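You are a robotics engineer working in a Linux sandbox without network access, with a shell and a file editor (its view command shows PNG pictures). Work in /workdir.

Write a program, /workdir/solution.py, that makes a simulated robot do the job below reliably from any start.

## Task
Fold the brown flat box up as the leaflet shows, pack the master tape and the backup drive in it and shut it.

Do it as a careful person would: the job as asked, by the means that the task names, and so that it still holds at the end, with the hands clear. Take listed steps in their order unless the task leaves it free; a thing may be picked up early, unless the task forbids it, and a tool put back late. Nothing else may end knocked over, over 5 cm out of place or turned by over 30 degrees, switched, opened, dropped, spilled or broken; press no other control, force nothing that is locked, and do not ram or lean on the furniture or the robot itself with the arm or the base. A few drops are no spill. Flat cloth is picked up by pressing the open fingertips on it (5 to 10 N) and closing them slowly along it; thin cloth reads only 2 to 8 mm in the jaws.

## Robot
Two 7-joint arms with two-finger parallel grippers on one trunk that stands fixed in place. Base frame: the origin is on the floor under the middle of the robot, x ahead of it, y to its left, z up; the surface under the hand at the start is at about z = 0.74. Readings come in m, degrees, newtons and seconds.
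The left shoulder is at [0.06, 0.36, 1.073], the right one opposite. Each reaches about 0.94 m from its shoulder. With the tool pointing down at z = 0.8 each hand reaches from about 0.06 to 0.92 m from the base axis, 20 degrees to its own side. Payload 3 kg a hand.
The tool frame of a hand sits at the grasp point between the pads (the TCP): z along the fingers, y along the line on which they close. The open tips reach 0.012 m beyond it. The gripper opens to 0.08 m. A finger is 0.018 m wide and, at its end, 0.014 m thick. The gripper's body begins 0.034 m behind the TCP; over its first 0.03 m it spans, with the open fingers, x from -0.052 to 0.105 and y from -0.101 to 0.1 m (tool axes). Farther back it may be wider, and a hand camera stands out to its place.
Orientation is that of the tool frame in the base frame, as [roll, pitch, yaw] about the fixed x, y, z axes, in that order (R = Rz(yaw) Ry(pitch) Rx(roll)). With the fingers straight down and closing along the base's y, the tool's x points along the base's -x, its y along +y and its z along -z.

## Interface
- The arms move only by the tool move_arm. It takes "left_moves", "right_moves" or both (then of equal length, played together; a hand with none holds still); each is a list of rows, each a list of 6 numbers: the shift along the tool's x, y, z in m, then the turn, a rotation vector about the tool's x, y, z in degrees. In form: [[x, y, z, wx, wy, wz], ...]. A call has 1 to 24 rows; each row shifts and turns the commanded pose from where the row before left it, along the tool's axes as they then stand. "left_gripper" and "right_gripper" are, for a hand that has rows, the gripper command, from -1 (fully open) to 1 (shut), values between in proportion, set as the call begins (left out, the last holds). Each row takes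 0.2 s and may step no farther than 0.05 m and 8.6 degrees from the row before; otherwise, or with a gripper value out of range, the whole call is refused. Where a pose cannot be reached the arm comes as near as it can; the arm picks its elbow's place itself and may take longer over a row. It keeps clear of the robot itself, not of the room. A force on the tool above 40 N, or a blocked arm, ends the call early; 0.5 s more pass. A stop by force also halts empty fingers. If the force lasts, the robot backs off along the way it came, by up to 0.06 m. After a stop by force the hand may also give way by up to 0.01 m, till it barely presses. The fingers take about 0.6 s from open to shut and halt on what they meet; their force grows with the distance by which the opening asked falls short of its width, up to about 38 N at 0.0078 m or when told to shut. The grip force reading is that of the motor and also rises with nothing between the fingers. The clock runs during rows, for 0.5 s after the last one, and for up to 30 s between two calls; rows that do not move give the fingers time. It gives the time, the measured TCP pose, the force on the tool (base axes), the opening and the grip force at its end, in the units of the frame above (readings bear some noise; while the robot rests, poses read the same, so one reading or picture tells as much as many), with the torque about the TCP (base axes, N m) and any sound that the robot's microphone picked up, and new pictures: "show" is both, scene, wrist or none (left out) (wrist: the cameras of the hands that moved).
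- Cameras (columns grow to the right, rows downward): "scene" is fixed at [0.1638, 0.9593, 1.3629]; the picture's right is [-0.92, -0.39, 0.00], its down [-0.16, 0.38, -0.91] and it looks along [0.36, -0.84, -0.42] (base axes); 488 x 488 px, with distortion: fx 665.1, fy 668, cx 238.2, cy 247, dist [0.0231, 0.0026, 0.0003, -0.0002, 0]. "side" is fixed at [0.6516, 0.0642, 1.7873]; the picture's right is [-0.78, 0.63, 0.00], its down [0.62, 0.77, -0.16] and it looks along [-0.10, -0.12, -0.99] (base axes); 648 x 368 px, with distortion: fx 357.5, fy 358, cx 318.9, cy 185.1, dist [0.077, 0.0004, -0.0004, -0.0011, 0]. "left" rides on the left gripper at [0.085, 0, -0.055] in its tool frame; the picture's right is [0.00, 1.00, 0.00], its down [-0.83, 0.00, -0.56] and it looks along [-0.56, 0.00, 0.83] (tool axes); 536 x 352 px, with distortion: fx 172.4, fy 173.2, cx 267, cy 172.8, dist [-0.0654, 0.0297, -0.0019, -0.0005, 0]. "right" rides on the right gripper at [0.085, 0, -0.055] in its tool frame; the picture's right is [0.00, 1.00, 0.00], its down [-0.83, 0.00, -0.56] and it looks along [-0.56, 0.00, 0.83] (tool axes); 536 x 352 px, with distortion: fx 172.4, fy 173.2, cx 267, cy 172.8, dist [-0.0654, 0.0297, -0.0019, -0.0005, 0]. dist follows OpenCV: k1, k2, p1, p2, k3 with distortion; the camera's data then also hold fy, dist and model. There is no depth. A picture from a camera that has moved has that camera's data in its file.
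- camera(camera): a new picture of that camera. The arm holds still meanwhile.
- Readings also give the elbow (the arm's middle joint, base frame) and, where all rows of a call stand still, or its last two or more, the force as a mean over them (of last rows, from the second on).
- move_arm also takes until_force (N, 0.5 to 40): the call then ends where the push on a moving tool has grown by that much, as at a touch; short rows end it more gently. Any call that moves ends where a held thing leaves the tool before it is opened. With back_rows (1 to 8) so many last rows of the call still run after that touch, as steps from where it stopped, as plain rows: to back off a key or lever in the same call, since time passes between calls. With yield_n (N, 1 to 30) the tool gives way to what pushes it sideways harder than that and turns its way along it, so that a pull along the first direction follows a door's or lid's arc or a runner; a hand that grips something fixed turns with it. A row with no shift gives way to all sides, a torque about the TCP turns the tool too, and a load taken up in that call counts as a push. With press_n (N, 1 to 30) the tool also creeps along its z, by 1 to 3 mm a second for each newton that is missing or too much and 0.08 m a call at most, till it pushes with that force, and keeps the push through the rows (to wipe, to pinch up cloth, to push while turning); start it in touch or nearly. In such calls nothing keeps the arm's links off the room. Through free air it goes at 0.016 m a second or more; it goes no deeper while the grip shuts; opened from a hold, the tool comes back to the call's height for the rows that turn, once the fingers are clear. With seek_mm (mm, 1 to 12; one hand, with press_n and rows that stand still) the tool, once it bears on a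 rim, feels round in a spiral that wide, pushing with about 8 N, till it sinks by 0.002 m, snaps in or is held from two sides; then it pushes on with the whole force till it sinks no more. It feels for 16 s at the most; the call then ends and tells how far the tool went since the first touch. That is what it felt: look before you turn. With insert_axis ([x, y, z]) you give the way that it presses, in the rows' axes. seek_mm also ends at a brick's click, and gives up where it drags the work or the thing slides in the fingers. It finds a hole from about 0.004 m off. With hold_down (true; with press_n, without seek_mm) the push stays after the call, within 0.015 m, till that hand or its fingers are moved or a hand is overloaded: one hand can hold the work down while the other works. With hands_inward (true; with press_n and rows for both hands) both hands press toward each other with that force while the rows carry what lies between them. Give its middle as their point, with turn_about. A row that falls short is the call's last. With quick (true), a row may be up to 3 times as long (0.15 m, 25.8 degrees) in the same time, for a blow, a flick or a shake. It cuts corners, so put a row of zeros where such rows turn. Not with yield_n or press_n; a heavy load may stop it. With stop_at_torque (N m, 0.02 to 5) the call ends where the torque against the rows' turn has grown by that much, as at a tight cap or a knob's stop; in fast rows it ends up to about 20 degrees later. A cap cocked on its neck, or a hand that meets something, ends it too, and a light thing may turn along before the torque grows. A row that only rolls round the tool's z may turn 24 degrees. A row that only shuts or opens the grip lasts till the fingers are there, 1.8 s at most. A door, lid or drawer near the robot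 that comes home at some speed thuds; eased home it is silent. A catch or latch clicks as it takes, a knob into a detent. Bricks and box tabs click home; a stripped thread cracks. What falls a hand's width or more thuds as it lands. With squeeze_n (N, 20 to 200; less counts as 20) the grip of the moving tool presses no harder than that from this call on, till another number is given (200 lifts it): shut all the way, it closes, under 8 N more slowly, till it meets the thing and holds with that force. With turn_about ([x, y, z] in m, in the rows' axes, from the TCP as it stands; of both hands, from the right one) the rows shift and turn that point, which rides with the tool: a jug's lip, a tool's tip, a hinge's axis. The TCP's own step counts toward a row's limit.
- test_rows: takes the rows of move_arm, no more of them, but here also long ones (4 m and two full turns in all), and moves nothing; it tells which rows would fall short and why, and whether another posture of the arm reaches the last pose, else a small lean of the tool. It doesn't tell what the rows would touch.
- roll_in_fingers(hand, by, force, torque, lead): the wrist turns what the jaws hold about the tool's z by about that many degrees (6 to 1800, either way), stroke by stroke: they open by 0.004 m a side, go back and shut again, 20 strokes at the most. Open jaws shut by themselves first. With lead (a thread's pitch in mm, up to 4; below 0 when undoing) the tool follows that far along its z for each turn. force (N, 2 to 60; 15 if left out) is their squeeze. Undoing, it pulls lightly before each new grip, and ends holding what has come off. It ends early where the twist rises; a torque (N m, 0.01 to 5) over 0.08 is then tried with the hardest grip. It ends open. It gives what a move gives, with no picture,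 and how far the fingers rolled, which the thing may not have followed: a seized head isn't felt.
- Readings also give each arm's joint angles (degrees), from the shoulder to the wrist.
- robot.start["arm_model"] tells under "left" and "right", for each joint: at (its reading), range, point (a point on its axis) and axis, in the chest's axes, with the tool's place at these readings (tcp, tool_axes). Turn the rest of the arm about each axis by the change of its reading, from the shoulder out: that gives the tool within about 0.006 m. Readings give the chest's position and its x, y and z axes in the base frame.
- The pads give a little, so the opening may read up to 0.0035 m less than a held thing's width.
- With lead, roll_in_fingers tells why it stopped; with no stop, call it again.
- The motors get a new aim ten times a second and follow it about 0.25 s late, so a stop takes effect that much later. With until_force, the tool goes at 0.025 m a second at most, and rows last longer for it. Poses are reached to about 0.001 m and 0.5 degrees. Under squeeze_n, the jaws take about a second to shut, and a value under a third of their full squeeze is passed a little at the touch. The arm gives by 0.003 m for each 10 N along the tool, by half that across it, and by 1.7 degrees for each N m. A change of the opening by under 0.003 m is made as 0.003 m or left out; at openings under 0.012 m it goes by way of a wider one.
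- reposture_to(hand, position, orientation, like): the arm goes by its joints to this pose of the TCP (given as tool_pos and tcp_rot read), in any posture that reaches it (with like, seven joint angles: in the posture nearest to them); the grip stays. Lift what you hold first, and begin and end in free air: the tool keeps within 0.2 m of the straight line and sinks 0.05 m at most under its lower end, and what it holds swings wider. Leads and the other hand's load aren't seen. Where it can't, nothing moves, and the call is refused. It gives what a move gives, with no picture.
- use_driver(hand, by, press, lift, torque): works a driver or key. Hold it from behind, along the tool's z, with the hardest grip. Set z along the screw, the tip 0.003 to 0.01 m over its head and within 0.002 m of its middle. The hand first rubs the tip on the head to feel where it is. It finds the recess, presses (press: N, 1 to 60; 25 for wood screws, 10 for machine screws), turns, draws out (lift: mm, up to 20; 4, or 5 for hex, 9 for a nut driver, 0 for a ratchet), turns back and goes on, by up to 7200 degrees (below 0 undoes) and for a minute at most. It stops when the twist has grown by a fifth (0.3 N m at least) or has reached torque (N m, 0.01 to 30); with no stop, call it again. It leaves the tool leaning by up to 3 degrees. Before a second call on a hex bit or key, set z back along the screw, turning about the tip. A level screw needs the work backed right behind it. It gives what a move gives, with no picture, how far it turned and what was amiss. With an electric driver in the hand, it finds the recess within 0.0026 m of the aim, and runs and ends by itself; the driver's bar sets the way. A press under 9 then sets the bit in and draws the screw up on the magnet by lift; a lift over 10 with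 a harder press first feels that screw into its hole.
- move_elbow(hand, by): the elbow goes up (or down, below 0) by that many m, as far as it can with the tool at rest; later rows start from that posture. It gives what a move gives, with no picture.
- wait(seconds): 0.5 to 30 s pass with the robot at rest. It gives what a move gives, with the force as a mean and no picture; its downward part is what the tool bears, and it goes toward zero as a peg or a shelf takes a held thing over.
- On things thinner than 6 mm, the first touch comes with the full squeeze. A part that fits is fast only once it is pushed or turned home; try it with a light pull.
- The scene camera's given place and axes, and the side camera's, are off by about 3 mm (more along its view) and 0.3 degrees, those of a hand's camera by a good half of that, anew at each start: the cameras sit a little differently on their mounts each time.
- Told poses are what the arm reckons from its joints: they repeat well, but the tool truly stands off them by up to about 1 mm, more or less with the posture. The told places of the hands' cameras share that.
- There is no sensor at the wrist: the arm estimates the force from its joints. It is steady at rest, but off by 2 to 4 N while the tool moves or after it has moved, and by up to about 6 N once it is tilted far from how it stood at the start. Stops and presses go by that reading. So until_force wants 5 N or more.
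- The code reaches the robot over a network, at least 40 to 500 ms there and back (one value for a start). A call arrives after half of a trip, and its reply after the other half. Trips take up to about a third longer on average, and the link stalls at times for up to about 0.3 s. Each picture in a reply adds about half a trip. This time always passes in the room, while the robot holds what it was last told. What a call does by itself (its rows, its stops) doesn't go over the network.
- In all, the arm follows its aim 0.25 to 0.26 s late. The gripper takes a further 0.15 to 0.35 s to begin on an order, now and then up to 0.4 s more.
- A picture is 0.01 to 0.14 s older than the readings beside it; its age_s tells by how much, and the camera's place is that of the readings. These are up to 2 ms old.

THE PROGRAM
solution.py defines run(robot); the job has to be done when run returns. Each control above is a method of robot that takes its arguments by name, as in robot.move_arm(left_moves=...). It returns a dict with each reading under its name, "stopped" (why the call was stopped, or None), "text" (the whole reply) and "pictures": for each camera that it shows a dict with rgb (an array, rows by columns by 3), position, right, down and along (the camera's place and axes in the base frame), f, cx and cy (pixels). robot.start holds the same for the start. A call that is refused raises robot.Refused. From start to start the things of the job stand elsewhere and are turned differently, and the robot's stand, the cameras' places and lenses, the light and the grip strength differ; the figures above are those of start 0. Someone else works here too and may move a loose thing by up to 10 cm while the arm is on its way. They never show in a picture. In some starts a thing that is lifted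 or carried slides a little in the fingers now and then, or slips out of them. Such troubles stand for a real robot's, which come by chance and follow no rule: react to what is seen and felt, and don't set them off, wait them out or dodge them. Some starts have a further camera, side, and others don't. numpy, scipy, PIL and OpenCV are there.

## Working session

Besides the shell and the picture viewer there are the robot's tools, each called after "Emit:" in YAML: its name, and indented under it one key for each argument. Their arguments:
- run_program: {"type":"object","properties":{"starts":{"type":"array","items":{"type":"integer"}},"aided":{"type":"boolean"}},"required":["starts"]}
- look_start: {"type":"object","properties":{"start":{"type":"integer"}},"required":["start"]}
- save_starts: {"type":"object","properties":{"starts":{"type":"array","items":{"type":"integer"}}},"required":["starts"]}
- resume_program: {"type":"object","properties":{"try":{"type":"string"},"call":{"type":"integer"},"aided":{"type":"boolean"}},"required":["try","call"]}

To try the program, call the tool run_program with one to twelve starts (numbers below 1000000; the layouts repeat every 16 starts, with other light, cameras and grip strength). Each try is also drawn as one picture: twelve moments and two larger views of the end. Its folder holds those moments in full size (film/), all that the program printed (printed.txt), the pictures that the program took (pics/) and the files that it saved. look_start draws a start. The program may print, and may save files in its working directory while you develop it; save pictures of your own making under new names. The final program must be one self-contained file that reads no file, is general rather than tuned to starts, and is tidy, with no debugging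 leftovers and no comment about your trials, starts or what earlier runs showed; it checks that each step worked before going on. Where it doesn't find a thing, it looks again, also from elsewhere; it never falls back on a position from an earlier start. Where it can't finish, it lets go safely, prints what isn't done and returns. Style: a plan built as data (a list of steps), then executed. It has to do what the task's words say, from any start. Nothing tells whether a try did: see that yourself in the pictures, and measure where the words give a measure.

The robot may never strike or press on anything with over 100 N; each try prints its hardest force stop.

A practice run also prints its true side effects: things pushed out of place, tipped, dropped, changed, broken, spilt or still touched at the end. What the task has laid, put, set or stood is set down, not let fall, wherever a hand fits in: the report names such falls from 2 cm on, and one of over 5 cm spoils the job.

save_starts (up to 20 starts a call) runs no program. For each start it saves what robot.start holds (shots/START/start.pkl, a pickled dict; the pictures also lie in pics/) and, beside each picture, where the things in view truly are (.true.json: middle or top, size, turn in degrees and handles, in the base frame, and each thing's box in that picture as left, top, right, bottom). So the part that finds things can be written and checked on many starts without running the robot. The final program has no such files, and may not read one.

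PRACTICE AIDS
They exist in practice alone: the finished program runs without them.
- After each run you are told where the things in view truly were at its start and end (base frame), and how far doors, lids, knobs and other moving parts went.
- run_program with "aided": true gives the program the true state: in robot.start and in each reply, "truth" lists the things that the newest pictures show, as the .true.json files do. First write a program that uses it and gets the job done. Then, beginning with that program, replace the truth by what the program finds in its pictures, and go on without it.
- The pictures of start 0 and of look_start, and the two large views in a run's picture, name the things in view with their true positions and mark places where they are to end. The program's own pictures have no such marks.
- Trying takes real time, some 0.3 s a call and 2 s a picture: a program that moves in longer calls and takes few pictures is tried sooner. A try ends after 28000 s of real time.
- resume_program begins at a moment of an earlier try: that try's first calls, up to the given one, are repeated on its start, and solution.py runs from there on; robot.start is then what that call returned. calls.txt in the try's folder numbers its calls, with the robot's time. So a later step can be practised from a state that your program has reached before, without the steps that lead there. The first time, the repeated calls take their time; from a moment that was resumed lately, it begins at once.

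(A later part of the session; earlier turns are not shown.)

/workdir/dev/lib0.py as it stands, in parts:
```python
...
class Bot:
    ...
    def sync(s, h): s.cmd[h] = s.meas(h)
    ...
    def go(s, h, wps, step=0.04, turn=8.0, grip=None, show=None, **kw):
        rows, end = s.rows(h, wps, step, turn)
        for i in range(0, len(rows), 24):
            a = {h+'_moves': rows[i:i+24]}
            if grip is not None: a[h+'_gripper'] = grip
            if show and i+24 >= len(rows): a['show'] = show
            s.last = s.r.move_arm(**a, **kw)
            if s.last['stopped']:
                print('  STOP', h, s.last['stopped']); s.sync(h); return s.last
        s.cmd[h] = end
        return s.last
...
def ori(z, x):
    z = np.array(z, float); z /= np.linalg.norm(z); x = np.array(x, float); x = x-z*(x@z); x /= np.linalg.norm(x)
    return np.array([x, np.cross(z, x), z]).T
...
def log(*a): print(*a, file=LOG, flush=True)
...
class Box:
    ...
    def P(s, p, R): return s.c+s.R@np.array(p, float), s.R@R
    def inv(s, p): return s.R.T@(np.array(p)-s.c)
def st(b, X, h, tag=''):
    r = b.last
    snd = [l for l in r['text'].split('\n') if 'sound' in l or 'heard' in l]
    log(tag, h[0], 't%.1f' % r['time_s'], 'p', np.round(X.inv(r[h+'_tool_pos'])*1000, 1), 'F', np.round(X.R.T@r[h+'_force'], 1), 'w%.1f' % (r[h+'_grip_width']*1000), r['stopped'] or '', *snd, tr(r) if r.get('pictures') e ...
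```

Emit:
run_program:
  starts: [0]
  aided: true

```text
start 0: the program ran to its end; ended at 25 s after 15 calls; force stops 0; side effects: masters box is still touched; picture: runs/003_start0/film.png
truly, at the start (base frame, m): brown flat box middle [0.578, -0.058, 0.741], turned -84.0 degrees; master tape middle [0.588, 0.163, 0.748], turned -59.0 degrees; brown flat box inside top [0.58, -0.058, 0.743], turned -84.0 degrees; backup drive middle [0.759, 0.183, 0.749], turned 74.0 degrees; brown strip knob middle [0.618, 0.326, 0.749], turned -80.0 degrees; orange fader cap middle [0.618, 0.378, 0.748], turned -105.0 degrees; yellow key cap middle [0.678, 0.326, 0.747], turned -78.0 degrees; purple strip knob middle [0.558, 0.378, 0.749], turned -110.0 degrees; white strip knob middle [0.678, 0.378, 0.749], turned -65.0 degrees; red key cap middle [0.618, 0.43, 0.747], turned -78.0 degrees; brown strip knob middle [0.558, 0.43, 0.749], turned -125.0 degrees; green strip knob middle [0.678, 0.43, 0.749], turned -45.0 degrees; brown flat box right side middle [0.59, -0.166, 0.741], turned to 0.0 degrees (shut 90.0, open 0.0); brown flat box right back ear middle [0.687, -0.154, 0.741], turned to 0.0 degrees (shut 90.0, open 0.0); brown flat box right front ear middle [0.49, -0.177, 0.741], turned to -0.0 degrees (shut 90.0, open 0.0); brown flat box back wall middle [0.676, -0.047, 0.741], turned to -0.0 degrees (shut 90.0, open 0.0)
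truly, at the end (base frame, m): brown flat box middle [0.58, -0.06, 0.741], turned -84.0 degrees; master tape middle [0.588, 0.163, 0.748], turned -59.0 degrees; brown flat box inside top [0.582, -0.06, 0.743], turned -84.0 degrees; backup drive middle [0.759, 0.183, 0.749], turned 74.0 degrees; brown flat box left side middle [0.568, 0.048, 0.741], turned to 0.0 degrees (shut 90.0, open 0.0); brown flat box right side middle [0.592, -0.167, 0.742], turned to 0.8 degrees (shut 90.0, open 0.0); brown flat box left front ear middle [0.468, 0.036, 0.742], turned to 0.0 degrees (shut 90.0, open 0.0); brown flat box front wall middle [0.482, -0.071, 0.742], turned to 0.0 degrees (shut 90.0, open 0.0); brown flat box right front ear middle [0.492, -0.178, 0.742], turned to 0.0 degrees (shut 90.0, open 0.0); brown flat box wall top middle [0.458, -0.074, 0.742], turned to -0.0 degrees (shut 90.0, open 0.0); brown flat box left back ear middle [0.665, 0.058, 0.741], turned to 0.0 degrees (shut 90.0, open 0.0); brown flat box back wall middle [0.678, -0.049, 0.741], turned to 0.0 degrees (shut 90.0, open 0.0); brown flat box right back ear middle [0.689, -0.156, 0.742], turned to 0.0 degrees (shut 90.0, open 0.0); brown flat box inner wall middle [0.433, -0.076, 0.742], turned to -0.0 degrees (shut 90.0, open 0.0); brown flat box left lid wing middle [0.762, 0.06, 0.741], turned to 0.0 degrees (shut 90.0, open 0.0); brown flat box lid middle [0.77, -0.038, 0.742], turned to -0.0 degrees (shut 90.0, open 0.0)
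truly, parts that move: brown flat box right side turns from 90 (shut) to 0 (open) degrees: 0 at the start, 0 to 0.8 on the way, 0.8 at the end; brown flat box right back ear turns from 90 (shut) to 0 (open) degrees: 0 at the start, 0 to 0 on the way, 0 at the end; brown flat box right front ear turns from 90 (shut) to 0 (open) degrees: -0 at the start, -0 to -0 on the way, 0 at the end; brown flat box back wall turns from 90 (shut) to 0 (open) degrees: -0 at the start, -0 to -0 on the way, 0 at the end; brown flat box left side turns from 90 (shut) to 0 (open) degrees: 0 at the start, 0 to 0 on the way, 0 at the end; brown flat box left back ear turns from 90 (shut) to 0 (open) degrees: 0 at the start, 0 to 0 on the way, 0 at the end; brown flat box left front ear turns from 90 (shut) to 0 (open) degrees: -0 at the start, -0 to -0 on the way, 0 at the end; brown flat box front wall turns from 90 (shut) to 0 (open) degrees: -0 at the start, -0 to -0 on the way, 0 at the end
  STOP left stopped in row 4 (left hand): the force on the tool changed by as much as was asked; the commanded pose now lies on the row's line, as far along as the tool got
  STOP right stopped in row 6 (right hand): the force on the tool changed by as much as was asked; the commanded pose now lies on the row's line, as far along as the tool got
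  STOP right stopped in row 11 (right hand): the force on the tool changed by as much as was asked; the commanded pose now lies on the row's line, as far along as the tool got
```

```bash
cd /workdir && cat runs/003_start0/log.txt; ls runs/003_start0/pics
```

```text
 r t5.8 p [150.1 -19.7 200.7] F [0.2 0.3 0.5] w0.0  box[0.578, -0.058, 0.741] y-84.0 t0 RS=0 RFE=-0 RBE=0 FW=-0 WT=-0 BW=-0 IW=0
 l t8.4 p [-59.3 -20.6  21.6] F [-0.8 -0.5  0.7] w0.0  
 l t9.8 p [-59.5 -19.9  16.9] F [-1.9  0.1  1.7] w0.0 stopped in row 4 (left hand): the force on the tool changed by as much as was asked; the commanded pose now lies on the row's line, as far along as the tool got 
 l t11.4 p [-58.2 -18.9  16.8] F [-5.7 -3.3 14. ] w0.0  
time_s: 11.4
left_tool_pos: [0.5531, -0.0021, 0.7568]
left_tcp_rot: [179.7, 16.5, 95.9]
left_force: [-3.9, 5.3, 14.0]
left_mean force: [-3.37, 4.9, 12.26]
left_still pressing with: 15
left_torque: [-0.1, 0.06, 0.12]
left_grip_width: 0.0
left_grip_force: 29.6
left_joint angles: [17.5, 40.9, 17.5, 118.0, 8.5, 12.5, -62.3]
left_elbow: [0.307, 0.2561, 1.2601]
right_tool_pos: [0.5733, -0.2095, 0.9405]
right_tcp_rot: [179.9, 0.0, -84.0]
right_force: [-0.1, 0.4, -0.1]
right_mean force: [0.04, 0.58, -0.12]
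right_torque: [0.01, 0.06, 0.03]
right_grip_width: 0.0
right_grip_force: 29.6
right_joint angles: [6.8, 8.3, 9.6, 129.2, -2.1, 42.7, -78.2]
right_elbow: [0.1829, -0.331, 1.3739]
left joints allow a turn about the tool's z of: [200.0, -220.0]
chest position: [-0.0004, 0.0001, 1.0728]
chest axes: [[1.0, 0.0, 0.0003], [0.0, 1.0, -0.0001], [-0.0003, 0.0001, 1.0]]
 r t13.0 p [146.  -20.2  20.7] F [ 0.9 -0.5 -0.9] w0.0  
 r t14.8 p [146.  -20.7  12.5] F [ 3.  -0.7 -0.2] w0.0 stopped in row 6 (right hand): the force on the tool changed by as much as was asked; the commanded pose now lies on the row's line, as far along as the tool got 
 r t15.6 p [146.5 -19.7  13.7] F [ 3.1 -0.3 -0.9] w0.0  box[0.58, -0.06, 0.741] y-84.0 t0 RS=0 LS=0 RFE=0 LFE=0 FW=0 WT=-0 RBE=0 LBE=0 BW=0 IW=-0 LW=0 LID=-0
 r t18.4 p [139.8 -19.9  13.7] F [ 2.7  3.4 -3.3] w0.0 stopped in row 11 (right hand): the force on the tool changed by as much as was asked; the commanded pose now lies on the row's line, as far along as the tool got 
 l t18.4 p [-57.9 -18.7  16.8] F [-4.7 -2.4 13.5] w0.0 stopped in row 11 (right hand): the force on the tool changed by as much as was asked; the commanded pose now lies on the row's line, as far along as the tool got 
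10 r t19.7 p [138.3 -19.8  21. ] F [ 1.3  0.1 -2. ] w0.0  box[0.58, -0.06, 0.741] y-84.0 t0 RS=0.8 LS=0 RFE=0 LFE=0 FW=0 WT=-0 RBE=0 LBE=0 BW=0 IW=-0 LW=0 LID=-0
20 r t21.1 p [136.4 -19.9  28.5] F [ 0.8 -1.5 -1.2] w0.0  box[0.58, -0.06, 0.741] y-84.0 t0 RS=0.8 LS=0 RFE=0 LFE=0 FW=0 WT=-0 RBE=0 LBE=0 BW=0 IW=-0 LW=0 LID=-0
45 r t23.8 p [126.4 -20.2  44.3] F [ 0.2  0.4 -0.3] w0.0  box[0.58, -0.06, 0.741] y-84.0 t0 RS=0.8 LS=0 RFE=0 LFE=0 FW=0 WT=-0 LBE=0 RBE=0 BW=0 IW=-0 LW=0 LID=-0
free r t24.7 p [149.8 -20.6  49.6] F [-1.  -0.6 -0.6] w0.0  box[0.58, -0.06, 0.741] y-84.0 t0 LS=0 RS=0.8 LFE=0 RFE=0 FW=0 WT=-0 LBE=0 BW=0 RBE=0 IW=-0 LW=0 LID=-0
000_left.json
000_left.png
000_right.json
000_right.png
000_scene.json
000_scene.png
000_side.json
000_side.png
002_right.json
002_right.png
010_right.json
010_right.png
013_right.json
013_right.png
014_right.json
014_right.png
015_right.json
015_right.png
017_scene.json
017_scene.png
018_right.json
018_right.png
019_scene.json
019_scene.png
```

View /workdir/runs/003_start0/film.png

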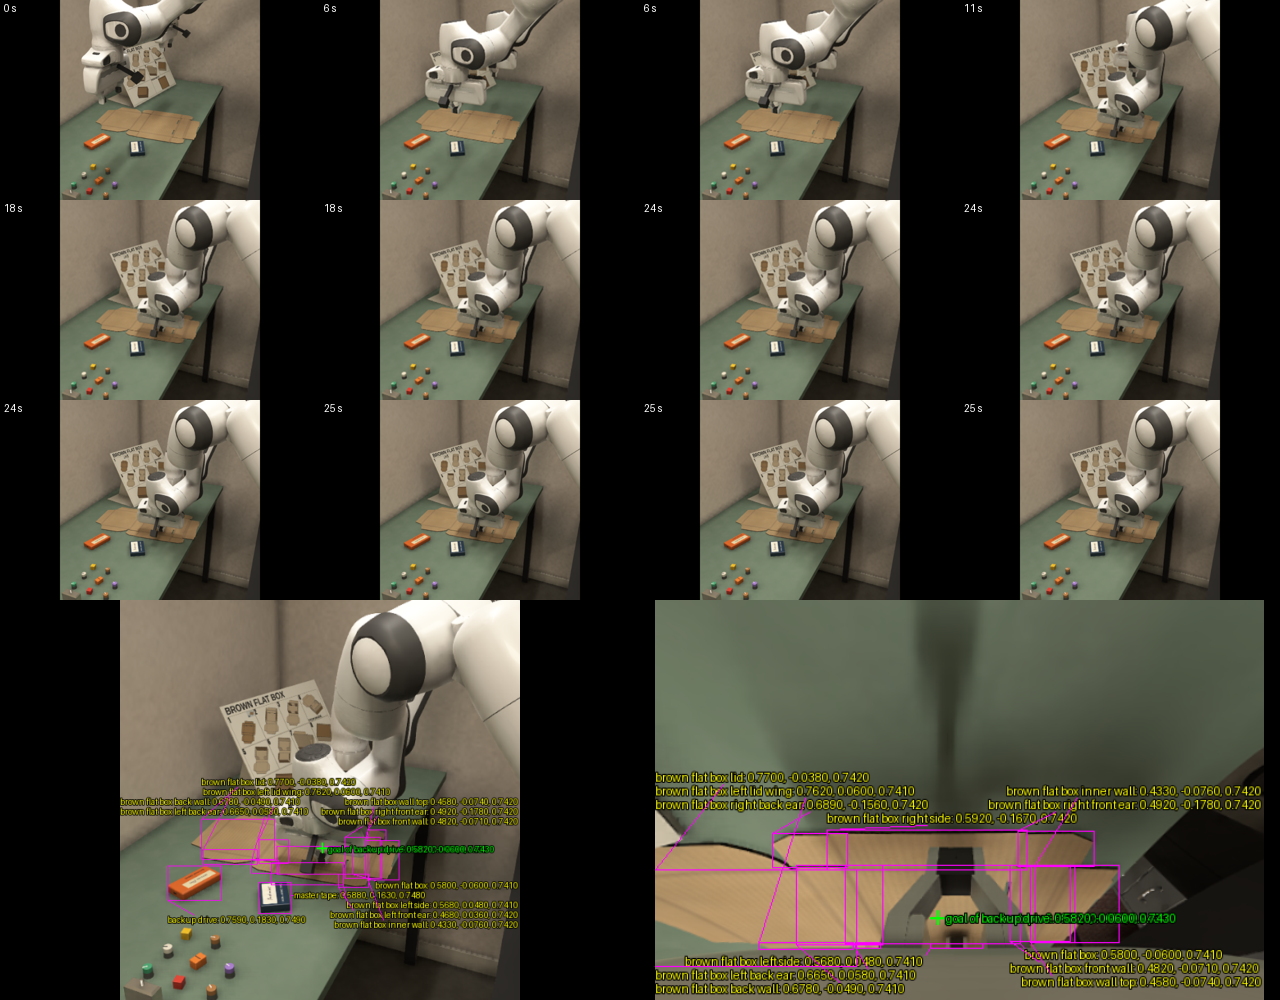

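```bash
cd /workdir/dev && sed -i "s/print('  STOP', h, s.last\['stopped'\]); //; s/r\['stopped'\] or ''/(r['stopped'] or '')[:60]/" lib0.py && cat > e2.py <<'E'
def run(robot):
    b = Bot(robot); b.sync('left'); b.sync('right')
    X = Box([0.58,-0.06],-84)
    RR = ori([0,0,-1],[1,0,0])
    r=0.0435
    for depth in (0.001,0.002,0.003):
        b.go('right',[X.P([0.146,-0.02,0.02],RR),X.P([0.146,-0.02,0.0127],RR)]); st(b,X,'right')
        p=np.array([0.139-depth,-0.02,0.0127])
        b.go('right',[X.P(p,RR)],step=0.002); st(b,X,'right','in'); st(b,X,'left')
        for a0,a1 in ((0,2.5),(2.5,10),(10,20)):
            wps=[X.P(p+[r*(np.cos(np.radians(a))-1),0,r*np.sin(np.radians(a))],RR) for a in np.arange(a0+1.25,a1+0.1,1.25)]
            b.go('right',wps,show='wrist'); st(b,X,'right',a1)
        b.go('right',[X.P([0.146,-0.02,0.03],RR)],show='wrist'); st(b,X,'right','free')
    b.go('right',[X.P([0.16,-0.02,0.15],RR)])
    b.sync('left'); p=X.inv(b.cmd['left'][0])
    b.go('left',[X.P(p+[-0.02,0,0.1],X.R.T@b.cmd['left'][1])])
    b.go('right',[X.P([0.12,-0.02,0.15],ori([0,0,-1],[0,-1,0]))],grip=0)
    b.go('left',[X.P([-0.03,-0.02,0.2],ori([0.7,0,-0.7],[-1,0,0]))],grip=-1,show='wrist')
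E
cat lib0.py e2.py > ../solution.py; cat ../runs/003_start0/calls.txt | tr '\n' ';'
```

```text
1 2.8 s move_arm;2 5.8 s move_arm;3 8.4 s move_arm;4 9.8 s move_arm;5 11.4 s move_arm;6 13.0 s move_arm;7 14.8 s move_arm;8 15.6 s move_arm;9 18.4 s move_arm;10 19.7 s move_arm;11 21.1 s move_arm;12 23.8 s move_arm;13 23.9 s camera;14 24.7 s move_arm;15 24.8 s camera;
```

Emit:
resume_program:
  try: "003_start0"
  call: 6
  aided: true

```text
start 0: the program ran to its end; ended at 45 s after 22 calls; force stops 1, the hardest at 40 N; side effects: none; picture: runs/004_start0/film.png
truly, at the start (base frame, m): brown flat box middle [0.578, -0.058, 0.741], turned -84.0 degrees; master tape middle [0.588, 0.163, 0.748], turned -59.0 degrees; brown flat box inside top [0.58, -0.058, 0.743], turned -84.0 degrees; backup drive middle [0.759, 0.183, 0.749], turned 74.0 degrees; brown strip knob middle [0.618, 0.326, 0.749], turned -80.0 degrees; orange fader cap middle [0.618, 0.378, 0.748], turned -105.0 degrees; yellow key cap middle [0.678, 0.326, 0.747], turned -78.0 degrees; purple strip knob middle [0.558, 0.378, 0.749], turned -110.0 degrees; white strip knob middle [0.678, 0.378, 0.749], turned -65.0 degrees; red key cap middle [0.618, 0.43, 0.747], turned -78.0 degrees; brown strip knob middle [0.558, 0.43, 0.749], turned -125.0 degrees; green strip knob middle [0.678, 0.43, 0.749], turned -45.0 degrees; brown flat box right side middle [0.59, -0.166, 0.741], turned to 0.0 degrees (shut 90.0, open 0.0); brown flat box right back ear middle [0.687, -0.154, 0.741], turned to 0.0 degrees (shut 90.0, open 0.0); brown flat box right front ear middle [0.49, -0.177, 0.741], turned to -0.0 degrees (shut 90.0, open 0.0); brown flat box back wall middle [0.676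, -0.047, 0.741], turned to -0.0 degrees (shut 90.0, open 0.0)
truly, at the end (base frame, m): brown flat box middle [0.581, -0.059, 0.741], turned -84.0 degrees; master tape middle [0.588, 0.163, 0.748], turned -59.0 degrees; brown flat box inside top [0.583, -0.059, 0.743], turned -84.0 degrees; backup drive middle [0.759, 0.183, 0.749], turned 74.0 degrees; brown flat box right side middle [0.593, -0.166, 0.742], turned to 0.7 degrees (shut 90.0, open 0.0); brown flat box right front ear middle [0.493, -0.177, 0.742], turned to -0.0 degrees (shut 90.0, open 0.0); brown flat box right back ear middle [0.69, -0.155, 0.742], turned to 0.0 degrees (shut 90.0, open 0.0); brown flat box front wall middle [0.483, -0.07, 0.742], turned to 0.0 degrees (shut 90.0, open 0.0); brown flat box left side middle [0.569, 0.049, 0.742], turned to 0.9 degrees (shut 90.0, open 0.0); brown flat box wall top middle [0.459, -0.073, 0.742], turned to -0.0 degrees (shut 90.0, open 0.0); brown flat box back wall middle [0.679, -0.048, 0.742], turned to 0.1 degrees (shut 90.0, open 0.0); brown flat box left front ear middle [0.469, 0.037, 0.742], turned to 0.0 degrees (shut 90.0, open 0.0); brown flat box inner wall middle [0.434, -0.075, 0.742], turned to -0.0 degrees (shut 90.0, open 0.0); brown flat box left back ear middle [0.666, 0.06, 0.742], turned to 0.0 degrees (shut 90.0, open 0.0); brown flat box right lid wing middle [0.785, -0.134, 0.742], turned to -0.0 degrees (shut 90.0, open 0.0); brown flat box lid middle [0.771, -0.037, 0.742], turned to -0.1 degrees (shut 90.0, open 0.0)
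truly, parts that move: brown flat box right side turns from 90 (shut) to 0 (open) degrees: 0 at the start, 0 to 0.7 on the way, 0.7 at the end; brown flat box right back ear turns from 90 (shut) to 0 (open) degrees: 0 at the start, 0 to 0 on the way, 0 at the end; brown flat box right front ear turns from 90 (shut) to 0 (open) degrees: -0 at the start, -0 to -0 on the way, -0 at the end; brown flat box back wall turns from 90 (shut) to 0 (open) degrees: -0 at the start, -0 to 0.2 on the way, 0.1 at the end; brown flat box left side turns from 90 (shut) to 0 (open) degrees: 0 at the start, 0 to 0.9 on the way, 0.9 at the end; brown flat box left back ear turns from 90 (shut) to 0 (open) degrees: 0 at the start, 0 to 0 on the way, 0 at the end; brown flat box left front ear turns from 90 (shut) to 0 (open) degrees: -0 at the start, -0 to -0 on the way, 0 at the end; brown flat box front wall turns from 90 (shut) to 0 (open) degrees: -0 at the start, -0 to -0 on the way, 0 at the end
```

```bash
cd /workdir; cat $(ls -d runs/* | tail -1)/log.txt | sed 's/LS=.*//'
```

```text
 r t13.9 p [146.5 -20.3  12.2] F [ 1.3 -0.3  0. ] w0.0  
in r t15.3 p [138.3 -20.1  12.2] F [ 1.6  0.1 -0.4] w0.0  
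 l t15.3 p [-60.2 -20.5  16.9] F [-5.1 -3.2 14. ] w0.0  
2.5 r t16.3 p [138.4 -20.6  14. ] F [ 0.8  0.4 -1.2] w0.0  box[0.58, -0.06, 0.741] y-84.0 t0 RS=0 
10 r t18.1 p [137.6 -20.1  19.3] F [ 1.1  0.2 -2.4] w0.0  box[0.58, -0.06, 0.741] y-84.0 t0 RS=0 
20 r t20.3 p [135.3 -20.5  26.5] F [ 2.3  0.5 -0.4] w0.0  box[0.58, -0.06, 0.741] y-84.0 t0 RS=0 
free r t21.1 p [145.9 -20.3  29.1] F [ 0.7 -1.9 -1.2] w0.0  box[0.58, -0.06, 0.741] y-84.0 t0 RS=0 
 r t22.1 p [146.  -20.4  12.3] F [-0.9  0.3  1.3] w0.0  
in r t23.4 p [141.8 -20.2  12.2] F [ 0.2  0.7 -0.6] w0.0 stopped in row 4 (right hand): the force on the tool passed  
 l t23.4 p [-60.2 -20.3  17.1] F [-1.7 -0.9  1.9] w0.0 stopped in row 4 (right hand): the force on the tool passed  
2.5 r t24.4 p [137.5 -20.2  14.4] F [ 0.5  1.6 -0.5] w0.0  box[0.58, -0.059, 0.741] y-84.0 t0 RS=0.1 
10 r t26.2 p [136.4 -19.6  20. ] F [ 0.2 -0.2 -0.2] w0.0  box[0.58, -0.06, 0.741] y-84.0 t0 RS=0.1 
20 r t28.4 p [134.9 -20.2  27.5] F [-0.2 -0.5  0.9] w0.0  box[0.58, -0.06, 0.741] y-84.0 t0 RS=0.1 
free r t29.2 p [146.  -20.4  29. ] F [ 1.3 -0.7  0.4] w0.0  box[0.58, -0.06, 0.741] y-84.0 t0 RS=0.1 
 r t30.2 p [146.8 -20.4  12.4] F [-0.2 -0.9  1.3] w0.0  
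in r t31.8 p [137.2 -20.4  12.3] F [ 2.  -0.5 -0.3] w0.0  
 l t31.8 p [-60.2 -20.4  17.1] F [-1.9 -0.7  1.5] w0.0  
2.5 r t32.8 p [137.1 -19.3  13.3] F [ 2.3 -0.5  0.2] w0.0  box[0.581, -0.059, 0.742] y-83.0 t0 RS=0.2 
10 r t34.6 p [135.8 -19.7  19.3] F [1.4 1.7 0.6] w0.0  box[0.581, -0.059, 0.741] y-83.0 t0 RS=0.7 
20 r t36.8 p [133.4 -20.5  26.7] F [0.5 1.4 0. ] w0.0  box[0.581, -0.059, 0.741] y-84.0 t0 RS=0.7 
free r t37.6 p [146.1 -20.1  29. ] F [ 0.2 -0.9 -3.9] w0.0  box[0.581, -0.059, 0.741] y-84.0 t0 RS=0.7 
```

```bash
cd /workdir && ls runs/004_start0/pics | grep png | tr '\n' ' '; python3 - <<'E'
import cv2,glob,numpy as np
fs=sorted(glob.glob('runs/004_start0/pics/*left.png'))
a=cv2.resize(cv2.imread(fs[-1])[::-1,::-1],None,fx=2,fy=2,interpolation=cv2.INTER_CUBIC)
fs=sorted(glob.glob('runs/004_start0/pics/*right.png'))
b=cv2.resize(cv2.imread(fs[1])[170:300,200:334],None,fx=4,fy=4,interpolation=cv2.INTER_CUBIC)
c=cv2.resize(cv2.imread(fs[5])[170:300,200:334],None,fx=4,fy=4,interpolation=cv2.INTER_CUBIC)
cv2.imwrite('tmp/a.png',np.vstack([a,np.hstack([b,c])]))
E
```

```text
012_right.png 013_right.png 015_right.png 016_right.png 020_right.png 021_right.png 022_right.png 023_right.png 027_right.png 028_right.png 030_right.png 031_right.png 036_left.png 
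```

View /workdir/tmp/a.png

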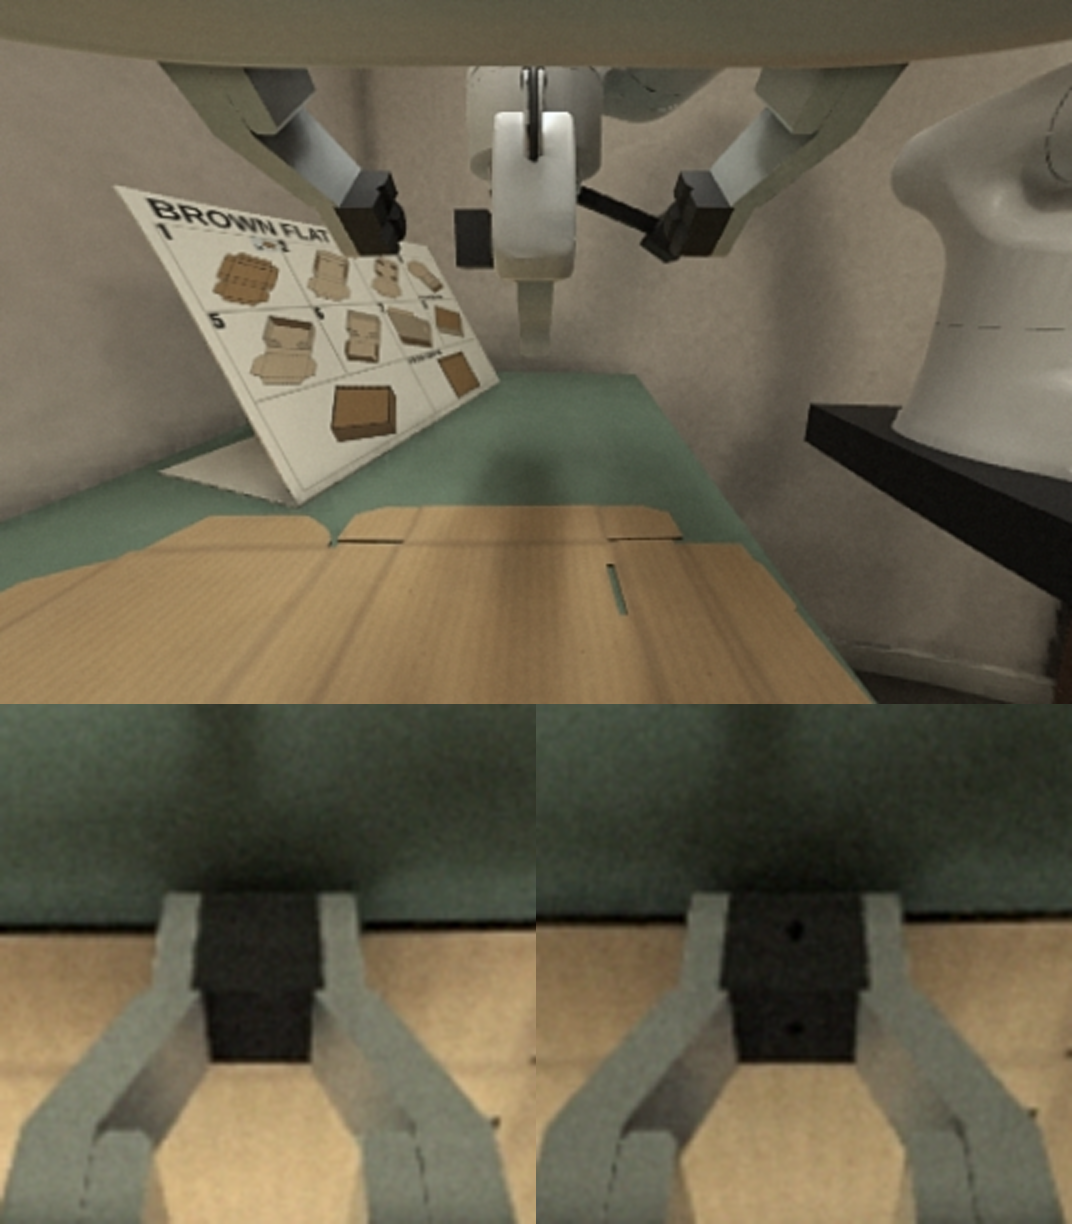

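```bash
cd /workdir/dev && cat > e2.py <<'E'
def run(robot):
    b = Bot(robot); b.sync('left'); b.sync('right')
    X = Box([0.58,-0.06],-84)
    RR = ori([0,0,-1],[1,0,0])
    r=0.0435
    b.go('right',[X.P([0.146,-0.02,0.016],RR)]); st(b,X,'right')
    for z in np.arange(0.014,0.009,-0.0005):
        b.go('right',[X.P([0.146,-0.02,z],RR)]*3); st(b,X,'right','z%.1f'%(z*1000))
        if b.last['right_force'][2]>6: break
    z+=0.0015
    b.go('right',[X.P([0.141,-0.02,z],RR)]*3); st(b,X,'right','z%.1f'%(z*1000))
    for x in np.arange(0.140,0.133,-0.0005):
        b.go('right',[X.P([x,-0.02,z],RR)]*3); st(b,X,'right','x%.1f'%(x*1000)); st(b,X,'left','      ')
        if b.last['stopped']: log(b.last['text']); return
        if (X.R.T@b.last['right_force'])[0]>8: break
    p=np.array([x,-0.02,z])
    for a in np.arange(1,15,1):
        b.go('right',[X.P(p+[r*(np.cos(np.radians(a))-1),0,r*np.sin(np.radians(a))],RR)]*2,show='wrist' if a%3==0 else None); st(b,X,'right',a)
E
cat lib0.py e2.py > ../solution.py
```

```text
(no output)
```

Emit:
resume_program:
  try: "003_start0"
  call: 6
  aided: true

```text
start 0: the program ran to its end; ended at 50 s after 34 calls; force stops 0; side effects: masters box is still touched; picture: runs/005_start0/film.png
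truly, at the start (base frame, m): brown flat box middle [0.578, -0.058, 0.741], turned -84.0 degrees; master tape middle [0.588, 0.163, 0.748], turned -59.0 degrees; brown flat box inside top [0.58, -0.058, 0.743], turned -84.0 degrees; backup drive middle [0.759, 0.183, 0.749], turned 74.0 degrees; brown strip knob middle [0.618, 0.326, 0.749], turned -80.0 degrees; orange fader cap middle [0.618, 0.378, 0.748], turned -105.0 degrees; yellow key cap middle [0.678, 0.326, 0.747], turned -78.0 degrees; purple strip knob middle [0.558, 0.378, 0.749], turned -110.0 degrees; white strip knob middle [0.678, 0.378, 0.749], turned -65.0 degrees; red key cap middle [0.618, 0.43, 0.747], turned -78.0 degrees; brown strip knob middle [0.558, 0.43, 0.749], turned -125.0 degrees; green strip knob middle [0.678, 0.43, 0.749], turned -45.0 degrees; brown flat box right side middle [0.59, -0.166, 0.741], turned to 0.0 degrees (shut 90.0, open 0.0); brown flat box right back ear middle [0.687, -0.154, 0.741], turned to 0.0 degrees (shut 90.0, open 0.0); brown flat box right front ear middle [0.49, -0.177, 0.741], turned to -0.0 degrees (shut 90.0, open 0.0); brown flat box back wall middle [0.676, -0.047, 0.741], turned to -0.0 degrees (shut 90.0, open 0.0)
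truly, at the end (base frame, m): brown flat box middle [0.58, -0.06, 0.741], turned -84.0 degrees; master tape middle [0.588, 0.163, 0.748], turned -59.0 degrees; brown flat box inside top [0.582, -0.06, 0.743], turned -84.0 degrees; backup drive middle [0.759, 0.183, 0.749], turned 74.0 degrees; brown flat box right side middle [0.592, -0.167, 0.742], turned to 0.5 degrees (shut 90.0, open 0.0); brown flat box left side middle [0.568, 0.048, 0.742], turned to 0.2 degrees (shut 90.0, open 0.0); brown flat box right front ear middle [0.492, -0.178, 0.742], turned to -0.0 degrees (shut 90.0, open 0.0); brown flat box left front ear middle [0.468, 0.036, 0.742], turned to 0.0 degrees (shut 90.0, open 0.0); brown flat box front wall middle [0.482, -0.071, 0.742], turned to 0.0 degrees (shut 90.0, open 0.0); brown flat box wall top middle [0.458, -0.074, 0.742], turned to -0.0 degrees (shut 90.0, open 0.0); brown flat box right back ear middle [0.689, -0.156, 0.742], turned to 0.0 degrees (shut 90.0, open 0.0); brown flat box left back ear middle [0.665, 0.058, 0.742], turned to 0.0 degrees (shut 90.0, open 0.0); brown flat box back wall middle [0.678, -0.049, 0.741], turned to 0.0 degrees (shut 90.0, open 0.0); brown flat box inner wall middle [0.433, -0.076, 0.742], turned to -0.0 degrees (shut 90.0, open 0.0); brown flat box left lid wing middle [0.762, 0.059, 0.742], turned to 0.0 degrees (shut 90.0, open 0.0); brown flat box right lid wing middle [0.784, -0.136, 0.742], turned to -0.0 degrees (shut 90.0, open 0.0)
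truly, parts that move: brown flat box right side turns from 90 (shut) to 0 (open) degrees: 0 at the start, 0 to 5.3 on the way, 0.5 at the end; brown flat box right back ear turns from 90 (shut) to 0 (open) degrees: 0 at the start, 0 to 0 on the way, 0 at the end; brown flat box right front ear turns from 90 (shut) to 0 (open) degrees: -0 at the start, -0 to -0 on the way, -0 at the end; brown flat box back wall turns from 90 (shut) to 0 (open) degrees: -0 at the start, -0 to 0.1 on the way, 0 at the end; brown flat box left side turns from 90 (shut) to 0 (open) degrees: 0 at the start, 0 to 0.2 on the way, 0.2 at the end; brown flat box left front ear turns from 90 (shut) to 0 (open) degrees: 0 at the start, 0 to 0 on the way, 0 at the end; brown flat box front wall turns from 90 (shut) to 0 (open) degrees: 0 at the start, 0 to 0 on the way, 0 at the end; brown flat box wall top turns from 90 (shut) to 0 (open) degrees: -0 at the start, -0 to -0 on the way, -0 at the end
```

```bash
cd /workdir; cat $(ls -d runs/* | tail -1)/log.txt | sed 's/LS=.*//'
```

```text
 r t13.8 p [146.4 -20.5  15.7] F [1.5 0.  0.7] w0.0  
z14.0 r t14.9 p [146.2 -20.9  13.9] F [ 3.4  0.1 -0.2] w0.0  
z13.5 r t16.1 p [145.7 -19.8  13.1] F [ 3.5 -0.9 -0.7] w0.0  
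z13.0 r t17.3 p [145.8 -19.9  13.1] F [ 3.6 -0.7 -0.7] w0.0  
z12.5 r t18.4 p [145.7 -20.   12.2] F [ 3.9 -0.3 -0.2] w0.0  
z12.0 r t19.6 p [145.7 -20.   12.2] F [ 4.3 -0.2  2. ] w0.0  
z11.5 r t20.8 p [145.7 -20.   12.2] F [4.3 0.5 2.2] w0.0  
z11.0 r t21.9 p [145.7 -20.   12.2] F [ 4.9 -0.7  4.9] w0.0  
z10.5 r t23.1 p [145.7 -20.   12.2] F [ 4.3 -0.8  4.6] w0.0  
z10.0 r t24.3 p [145.7 -20.   12.2] F [ 4.9 -1.7  7.2] w0.0  
z11.5 r t25.5 p [142.  -20.8  12.1] F [ 3.6 -0.5  2.6] w0.0  
x140.0 r t26.6 p [141.8 -20.7  12.1] F [ 5.1 -0.6  3. ] w0.0  
       l t26.6 p [-60.  -20.3  16.9] F [-4.1 -2.1 13.2] w0.0  
x139.5 r t27.8 p [140.6 -20.8  12.4] F [ 4.7 -0.1  3.3] w0.0  
       l t27.8 p [-59.9 -20.4  16.9] F [-4.4 -2.3 13.3] w0.0  
x139.0 r t29.0 p [140.3 -20.7  12.4] F [ 5.1 -0.6  3.3] w0.0  
       l t29.0 p [-59.9 -20.4  16.9] F [-4.2 -2.2 13.2] w0.0  
x138.5 r t30.1 p [140.  -20.5  12.3] F [ 4.8 -0.6  3.4] w0.0  
       l t30.1 p [-59.9 -20.4  16.9] F [-4.1 -2.  13.2] w0.0  
x138.0 r t31.3 p [139.6 -20.3  12.3] F [ 5.  -0.7  3. ] w0.0  
       l t31.3 p [-59.9 -20.4  16.9] F [-4.2 -2.  13.2] w0.0  
x137.5 r t32.5 p [138.2 -20.2  12.3] F [ 5.1 -0.   3.3] w0.0  
       l t32.5 p [-59.9 -20.4  16.9] F [-4.2 -1.9 12.9] w0.0  
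x137.0 r t33.7 p [138.1 -20.1  12.3] F [4.7 0.2 2.9] w0.0  
       l t33.7 p [-59.9 -20.4  16.9] F [-4.2 -2.2 13.2] w0.0  
x136.5 r t34.8 p [137.8 -20.2  12.3] F [5.1 1.3 2.9] w0.0  
       l t34.8 p [-59.9 -20.4  16.9] F [-4.1 -2.  13.1] w0.0  
x136.0 r t36.0 p [137.8 -20.1  12.3] F [ 8.5 -0.5  3.3] w0.0  
       l t36.0 p [-59.9 -20.4  16.8] F [-5.3 -2.  15.4] w0.0  
1 r t37.0 p [137.8 -20.1  12.3] F [ 8.3 -0.8  3.7] w0.0  
2 r t37.9 p [137.8 -20.1  12.3] F [ 6.2 -0.4  1.2] w0.0  
3 r t38.9 p [137.7 -20.4  12.8] F [ 5.8  1.5 -0.7] w0.0  box[0.58, -0.06, 0.741] y-84.0 t0 RS=0.8 
4 r t39.9 p [137.7 -20.4  13. ] F [ 6.5  0.2 -1.2] w0.0  
5 r t40.9 p [137.8 -20.6  14.1] F [ 6.2  0.9 -0.6] w0.0  
6 r t41.9 p [137.8 -20.5  15. ] F [ 7.5  1.6 -2.1] w0.0  box[0.58, -0.06, 0.741] y-84.0 t0 RS=3.8 
7 r t42.9 p [137.7 -20.6  15. ] F [ 7.8  1.6 -1.9] w0.0  
8 r t43.9 p [137.6 -20.6  16.1] F [ 8.5  1.3 -2.3] w0.0  
9 r t44.8 p [137.6 -20.9  16.8] F [ 8.5  1.5 -2.1] w0.0  box[0.58, -0.06, 0.741] y-84.0 t0 RS=4.8 
10 r t45.8 p [137.4 -20.9  17.6] F [ 8.2  1.8 -2.1] w0.0  
11 r t46.8 p [137.3 -21.1  18.1] F [ 8.9  1.  -2.2] w0.0  
12 r t47.8 p [137.3 -21.   18.6] F [ 9.3 -0.3 -1.9] w0.0  box[0.58, -0.06, 0.741] y-84.0 t0 RS=5.3 
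13 r t48.8 p [134.8 -20.9  20.7] F [ 2.8  0.9 -1.5] w0.0  
14 r t49.8 p [134.7 -19.9  22.1] F [ 2.3  1.  -2.3] w0.0  
```

```bash
cd /workdir/dev && cat > e2.py <<'E'
def run(robot):
    b = Bot(robot); b.sync('left'); b.sync('right')
    X = Box([0.58,-0.06],-84)
    RR = ori([0,0,-1],[1,0,0])
    r=0.0435
    b.go('right',[X.P([0.142,-0.02,0.02],RR),X.P([0.142,-0.02,0.0125],RR)]); st(b,X,'right')
    b.last=robot.move_arm(right_moves=[[0]*6]*5,press_n=10,insert_axis=[-1,0,0]); st(b,X,'right','press'); st(b,X,'left')
    for k in range(4):
        b.last=robot.move_arm(right_moves=[[0,0,-0.003,0,0,0]]*2,press_n=10,insert_axis=[-1,0,0],show='wrist'); st(b,X,'right','up'); st(b,X,'left')
        if X.inv(b.last['right_tool_pos'])[0]<0.125: break
    log(b.last['text'])
    b.sync('right')
    b.go('right',[X.P([0.15,-0.02,0.05],RR)],show='wrist'); st(b,X,'right','free')
E
cat lib0.py e2.py > ../solution.py
```

```text
(no output)
```

Emit:
resume_program:
  try: "003_start0"
  call: 6
  aided: true

```text
start 0: the program ran to its end; ended at 20 s after 7 calls; force stops 0; side effects: masters box is still touched; picture: runs/006_start0/film.png
truly, at the start (base frame, m): brown flat box middle [0.578, -0.058, 0.741], turned -84.0 degrees; master tape middle [0.588, 0.163, 0.748], turned -59.0 degrees; brown flat box inside top [0.58, -0.058, 0.743], turned -84.0 degrees; backup drive middle [0.759, 0.183, 0.749], turned 74.0 degrees; brown strip knob middle [0.618, 0.326, 0.749], turned -80.0 degrees; orange fader cap middle [0.618, 0.378, 0.748], turned -105.0 degrees; yellow key cap middle [0.678, 0.326, 0.747], turned -78.0 degrees; purple strip knob middle [0.558, 0.378, 0.749], turned -110.0 degrees; white strip knob middle [0.678, 0.378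, 0.749], turned -65.0 degrees; red key cap middle [0.618, 0.43, 0.747], turned -78.0 degrees; brown strip knob middle [0.558, 0.43, 0.749], turned -125.0 degrees; green strip knob middle [0.678, 0.43, 0.749], turned -45.0 degrees; brown flat box right side middle [0.59, -0.166, 0.741], turned to 0.0 degrees (shut 90.0, open 0.0); brown flat box right back ear middle [0.687, -0.154, 0.741], turned to 0.0 degrees (shut 90.0, open 0.0); brown flat box right front ear middle [0.49, -0.177, 0.741], turned to -0.0 degrees (shut 90.0, open 0.0); brown flat box back wall middle [0.676, -0.047, 0.741], turned to -0.0 degrees (shut 90.0, open 0.0)
truly, at the end (base frame, m): brown flat box middle [0.58, -0.059, 0.741], turned -84.0 degrees; master tape middle [0.588, 0.163, 0.748], turned -59.0 degrees; brown flat box inside top [0.581, -0.059, 0.743], turned -84.0 degrees; backup drive middle [0.759, 0.183, 0.749], turned 74.0 degrees; brown flat box left side middle [0.568, 0.049, 0.742], turned to 1.4 degrees (shut 90.0, open 0.0); brown flat box right side middle [0.592, -0.166, 0.742], turned to -0.0 degrees (shut 90.0, open 0.0); brown flat box left front ear middle [0.468, 0.038, 0.742], turned to 0.0 degrees (shut 90.0, open 0.0); brown flat box front wall middle [0.482, -0.07, 0.742], turned to 0.1 degrees (shut 90.0, open 0.0); brown flat box right front ear middle [0.492, -0.177, 0.742], turned to -0.0 degrees (shut 90.0, open 0.0); brown flat box wall top middle [0.457, -0.072, 0.742], turned to -0.0 degrees (shut 90.0, open 0.0); brown flat box left back ear middle [0.665, 0.059, 0.742], turned to 0.0 degrees (shut 90.0, open 0.0); brown flat box back wall middle [0.677, -0.048, 0.742], turned to 0.1 degrees (shut 90.0, open 0.0); brown flat box right back ear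 middle [0.689, -0.155, 0.742], turned to 0.0 degrees (shut 90.0, open 0.0); brown flat box inner wall middle [0.433, -0.075, 0.742], turned to -0.0 degrees (shut 90.0, open 0.0); brown flat box left lid wing middle [0.762, 0.06, 0.742], turned to 0.1 degrees (shut 90.0, open 0.0); brown flat box lid middle [0.77, -0.038, 0.742], turned to -0.1 degrees (shut 90.0, open 0.0)
truly, parts that move: brown flat box right side turns from 90 (shut) to 0 (open) degrees: 0 at the start, 0 to 8.7 on the way, -0 at the end; brown flat box right back ear turns from 90 (shut) to 0 (open) degrees: 0 at the start, 0 to 0 on the way, 0 at the end; brown flat box right front ear turns from 90 (shut) to 0 (open) degrees: -0 at the start, -0 to -0 on the way, -0 at the end; brown flat box back wall turns from 90 (shut) to 0 (open) degrees: -0 at the start, -0 to 0.7 on the way, 0.1 at the end; brown flat box left side turns from 90 (shut) to 0 (open) degrees: 0 at the start, 0 to 2.2 on the way, 1.4 at the end; brown flat box left front ear turns from 90 (shut) to 0 (open) degrees: 0 at the start, 0 to 0 on the way, 0 at the end; brown flat box front wall turns from 90 (shut) to 0 (open) degrees: 0 at the start, 0 to 0.1 on the way, 0.1 at the end; brown flat box wall top turns from 90 (shut) to 0 (open) degrees: -0 at the start, -0 to -0 on the way, -0 at the end
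```

```bash
cd /workdir; cat $(ls -d runs/* | tail -1)/log.txt | sed 's/LS=.*//'
```

```text
 r t13.9 p [142.1 -20.3  12.4] F [ 1.1 -0.5 -0.2] w0.0  
press r t15.5 p [137.3 -20.5  12.2] F [9.7 0.1 1.1] w0.0  
 l t15.5 p [-60.4 -20.5  16.9] F [-5.7 -2.8 13.7] w0.0  
up r t16.5 p [136.9 -20.5  16.6] F [ 9.7 -0.  -1.6] w0.0  box[0.58, -0.059, 0.742] y-84.0 t0 RS=5.4 
 l t16.5 p [-60.7 -20.4  16.9] F [-6.5 -2.5 13.7] w0.0  box[0.58, -0.059, 0.742] y-84.0 t0 RS=5.4 
up r t17.5 p [136.  -20.6  23.3] F [ 6.8  2.7 -3.4] w0.0  box[0.58, -0.059, 0.743] y-84.0 t1 RS=6.8 
 l t17.5 p [-60.6 -20.5  17.2] F [-6.8 -3.  14.6] w0.0  box[0.58, -0.059, 0.743] y-84.0 t1 RS=6.8 
up r t18.5 p [135.1 -20.9  29.4] F [ 8.6  0.7 -2.9] w0.0  box[0.58, -0.059, 0.745] y-84.0 t2 RS=8.7 
 l t18.5 p [-61.  -20.5  17.6] F [-6.3 -2.  14.9] w0.0  box[0.58, -0.059, 0.745] y-84.0 t2 RS=8.7 
up r t19.5 p [129.7 -20.7  36.8] F [ 1.6  0.4 -1. ] w0.0  box[0.58, -0.059, 0.741] y-84.0 t0 RS=-0 
 l t19.5 p [-61.  -20.8  16.8] F [-5.2 -1.2 12.7] w0.0  box[0.58, -0.059, 0.741] y-84.0 t0 RS=-0 
time_s: 19.5
left_tool_pos: [0.5529, -0.0015, 0.7568]
left_tcp_rot: [179.7, 16.5, 95.9]
left_force: [-1.7, 5.1, 12.7]
left_still pressing with: 15
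left_torque: [-0.02, 0.03, 0.11]
left_grip_width: 0.0
left_grip_force: 29.4
left_joint angles: [17.4, 40.9, 17.5, 118.2, 8.4, 12.4, -62.3]
left_elbow: [0.307, 0.2571, 1.261]
right_tool_pos: [0.573, -0.1912, 0.7768]
right_tcp_rot: [-180.0, 0.0, -84.0]
right_force: [0.6, -1.5, -1.0]
right_torque: [0.2, 0.0, 0.14]
right_grip_width: 0.0
right_grip_force: 29.3
right_joint angles: [10.3, 30.0, 7.0, 127.5, -9.0, 23.0, -71.4]
right_elbow: [0.2839, -0.3089, 1.306]
right joints allow a turn about the tool's z of: [240.0, -170.0]
chest position: [-0.0003, 0.0, 1.0728]
chest axes: [[1.0, 0.0, 0.0002], [0.0, 1.0, 0.0], [-0.0002, 0.0, 1.0]]
free r t20.3 p [150.2 -19.8  49.8] F [1.4 0.8 0. ] w0.0  box[0.58, -0.059, 0.741] y-84.0 t0 
```

```bash
cd /workdir/dev && cat >> lib0.py <<'E'
def hold(b, X, h, p, R, n=18):
    p = np.array(p, float)
    b.go(h, [X.P(p+[0,0,0.03], R), X.P(p+[0,0,0.004], R)], grip=1)
    b.go(h, [X.P(p+[0,0,-0.008], R)], step=0.002, until_force=6)
    ax = (X.R@R).T@[0,0,-1]
    b.last = b.r.move_arm(**{h+'_moves': [[0]*6]*5}, press_n=n, hold_down=True, insert_axis=[float(v) for v in ax]); b.sync(h); st(b, X, h, 'hold')
E
cat > e2.py <<'E'
def run(robot):
    b = Bot(robot)
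    X = Box([0.578,-0.058],-84)
    RR = ori([0,0,-1],[1,0,0])
    RLt = ori([0.6,0,-1],[-1,0,0])
    hold(b,X,'left',[-0.01,-0.02,0.018],RLt,20)
    r=0.0435
    b.go('right',[X.P([0.143,-0.02,0.02],RR),X.P([0.143,-0.02,0.0125],RR)]); st(b,X,'right')
    b.last=robot.move_arm(right_moves=[[0]*6]*5,press_n=10,insert_axis=[-1,0,0]); st(b,X,'right','press'); st(b,X,'left')
    for k in range(5):
        b.last=robot.move_arm(right_moves=[[0,0,-0.003,0,0,0]]*2,press_n=10,insert_axis=[-1,0,0],show='wrist'); st(b,X,'right','up'); st(b,X,'left')
        if b.last['right_force'][1]>-2: break
    b.sync('right'); p=X.inv(b.cmd['right'][0])
    for x in (0.115,0.105,0.095,0.085,0.075):
        b.go('right',[X.P([x,-0.02,0.04],RR)],step=0.003,show='wrist'); st(b,X,'right','push')
        if x<0.1:
            b.go('right',[X.P([0.14,-0.02,0.04],RR)],step=0.01,show='wrist'); st(b,X,'right','free')
            b.go('right',[X.P([0.14,-0.02,0.02],RR),X.P([0.12,-0.02,0.02],RR)],step=0.01)
E
cat lib0.py e2.py > ../solution.py
```

```text
(no output)
```

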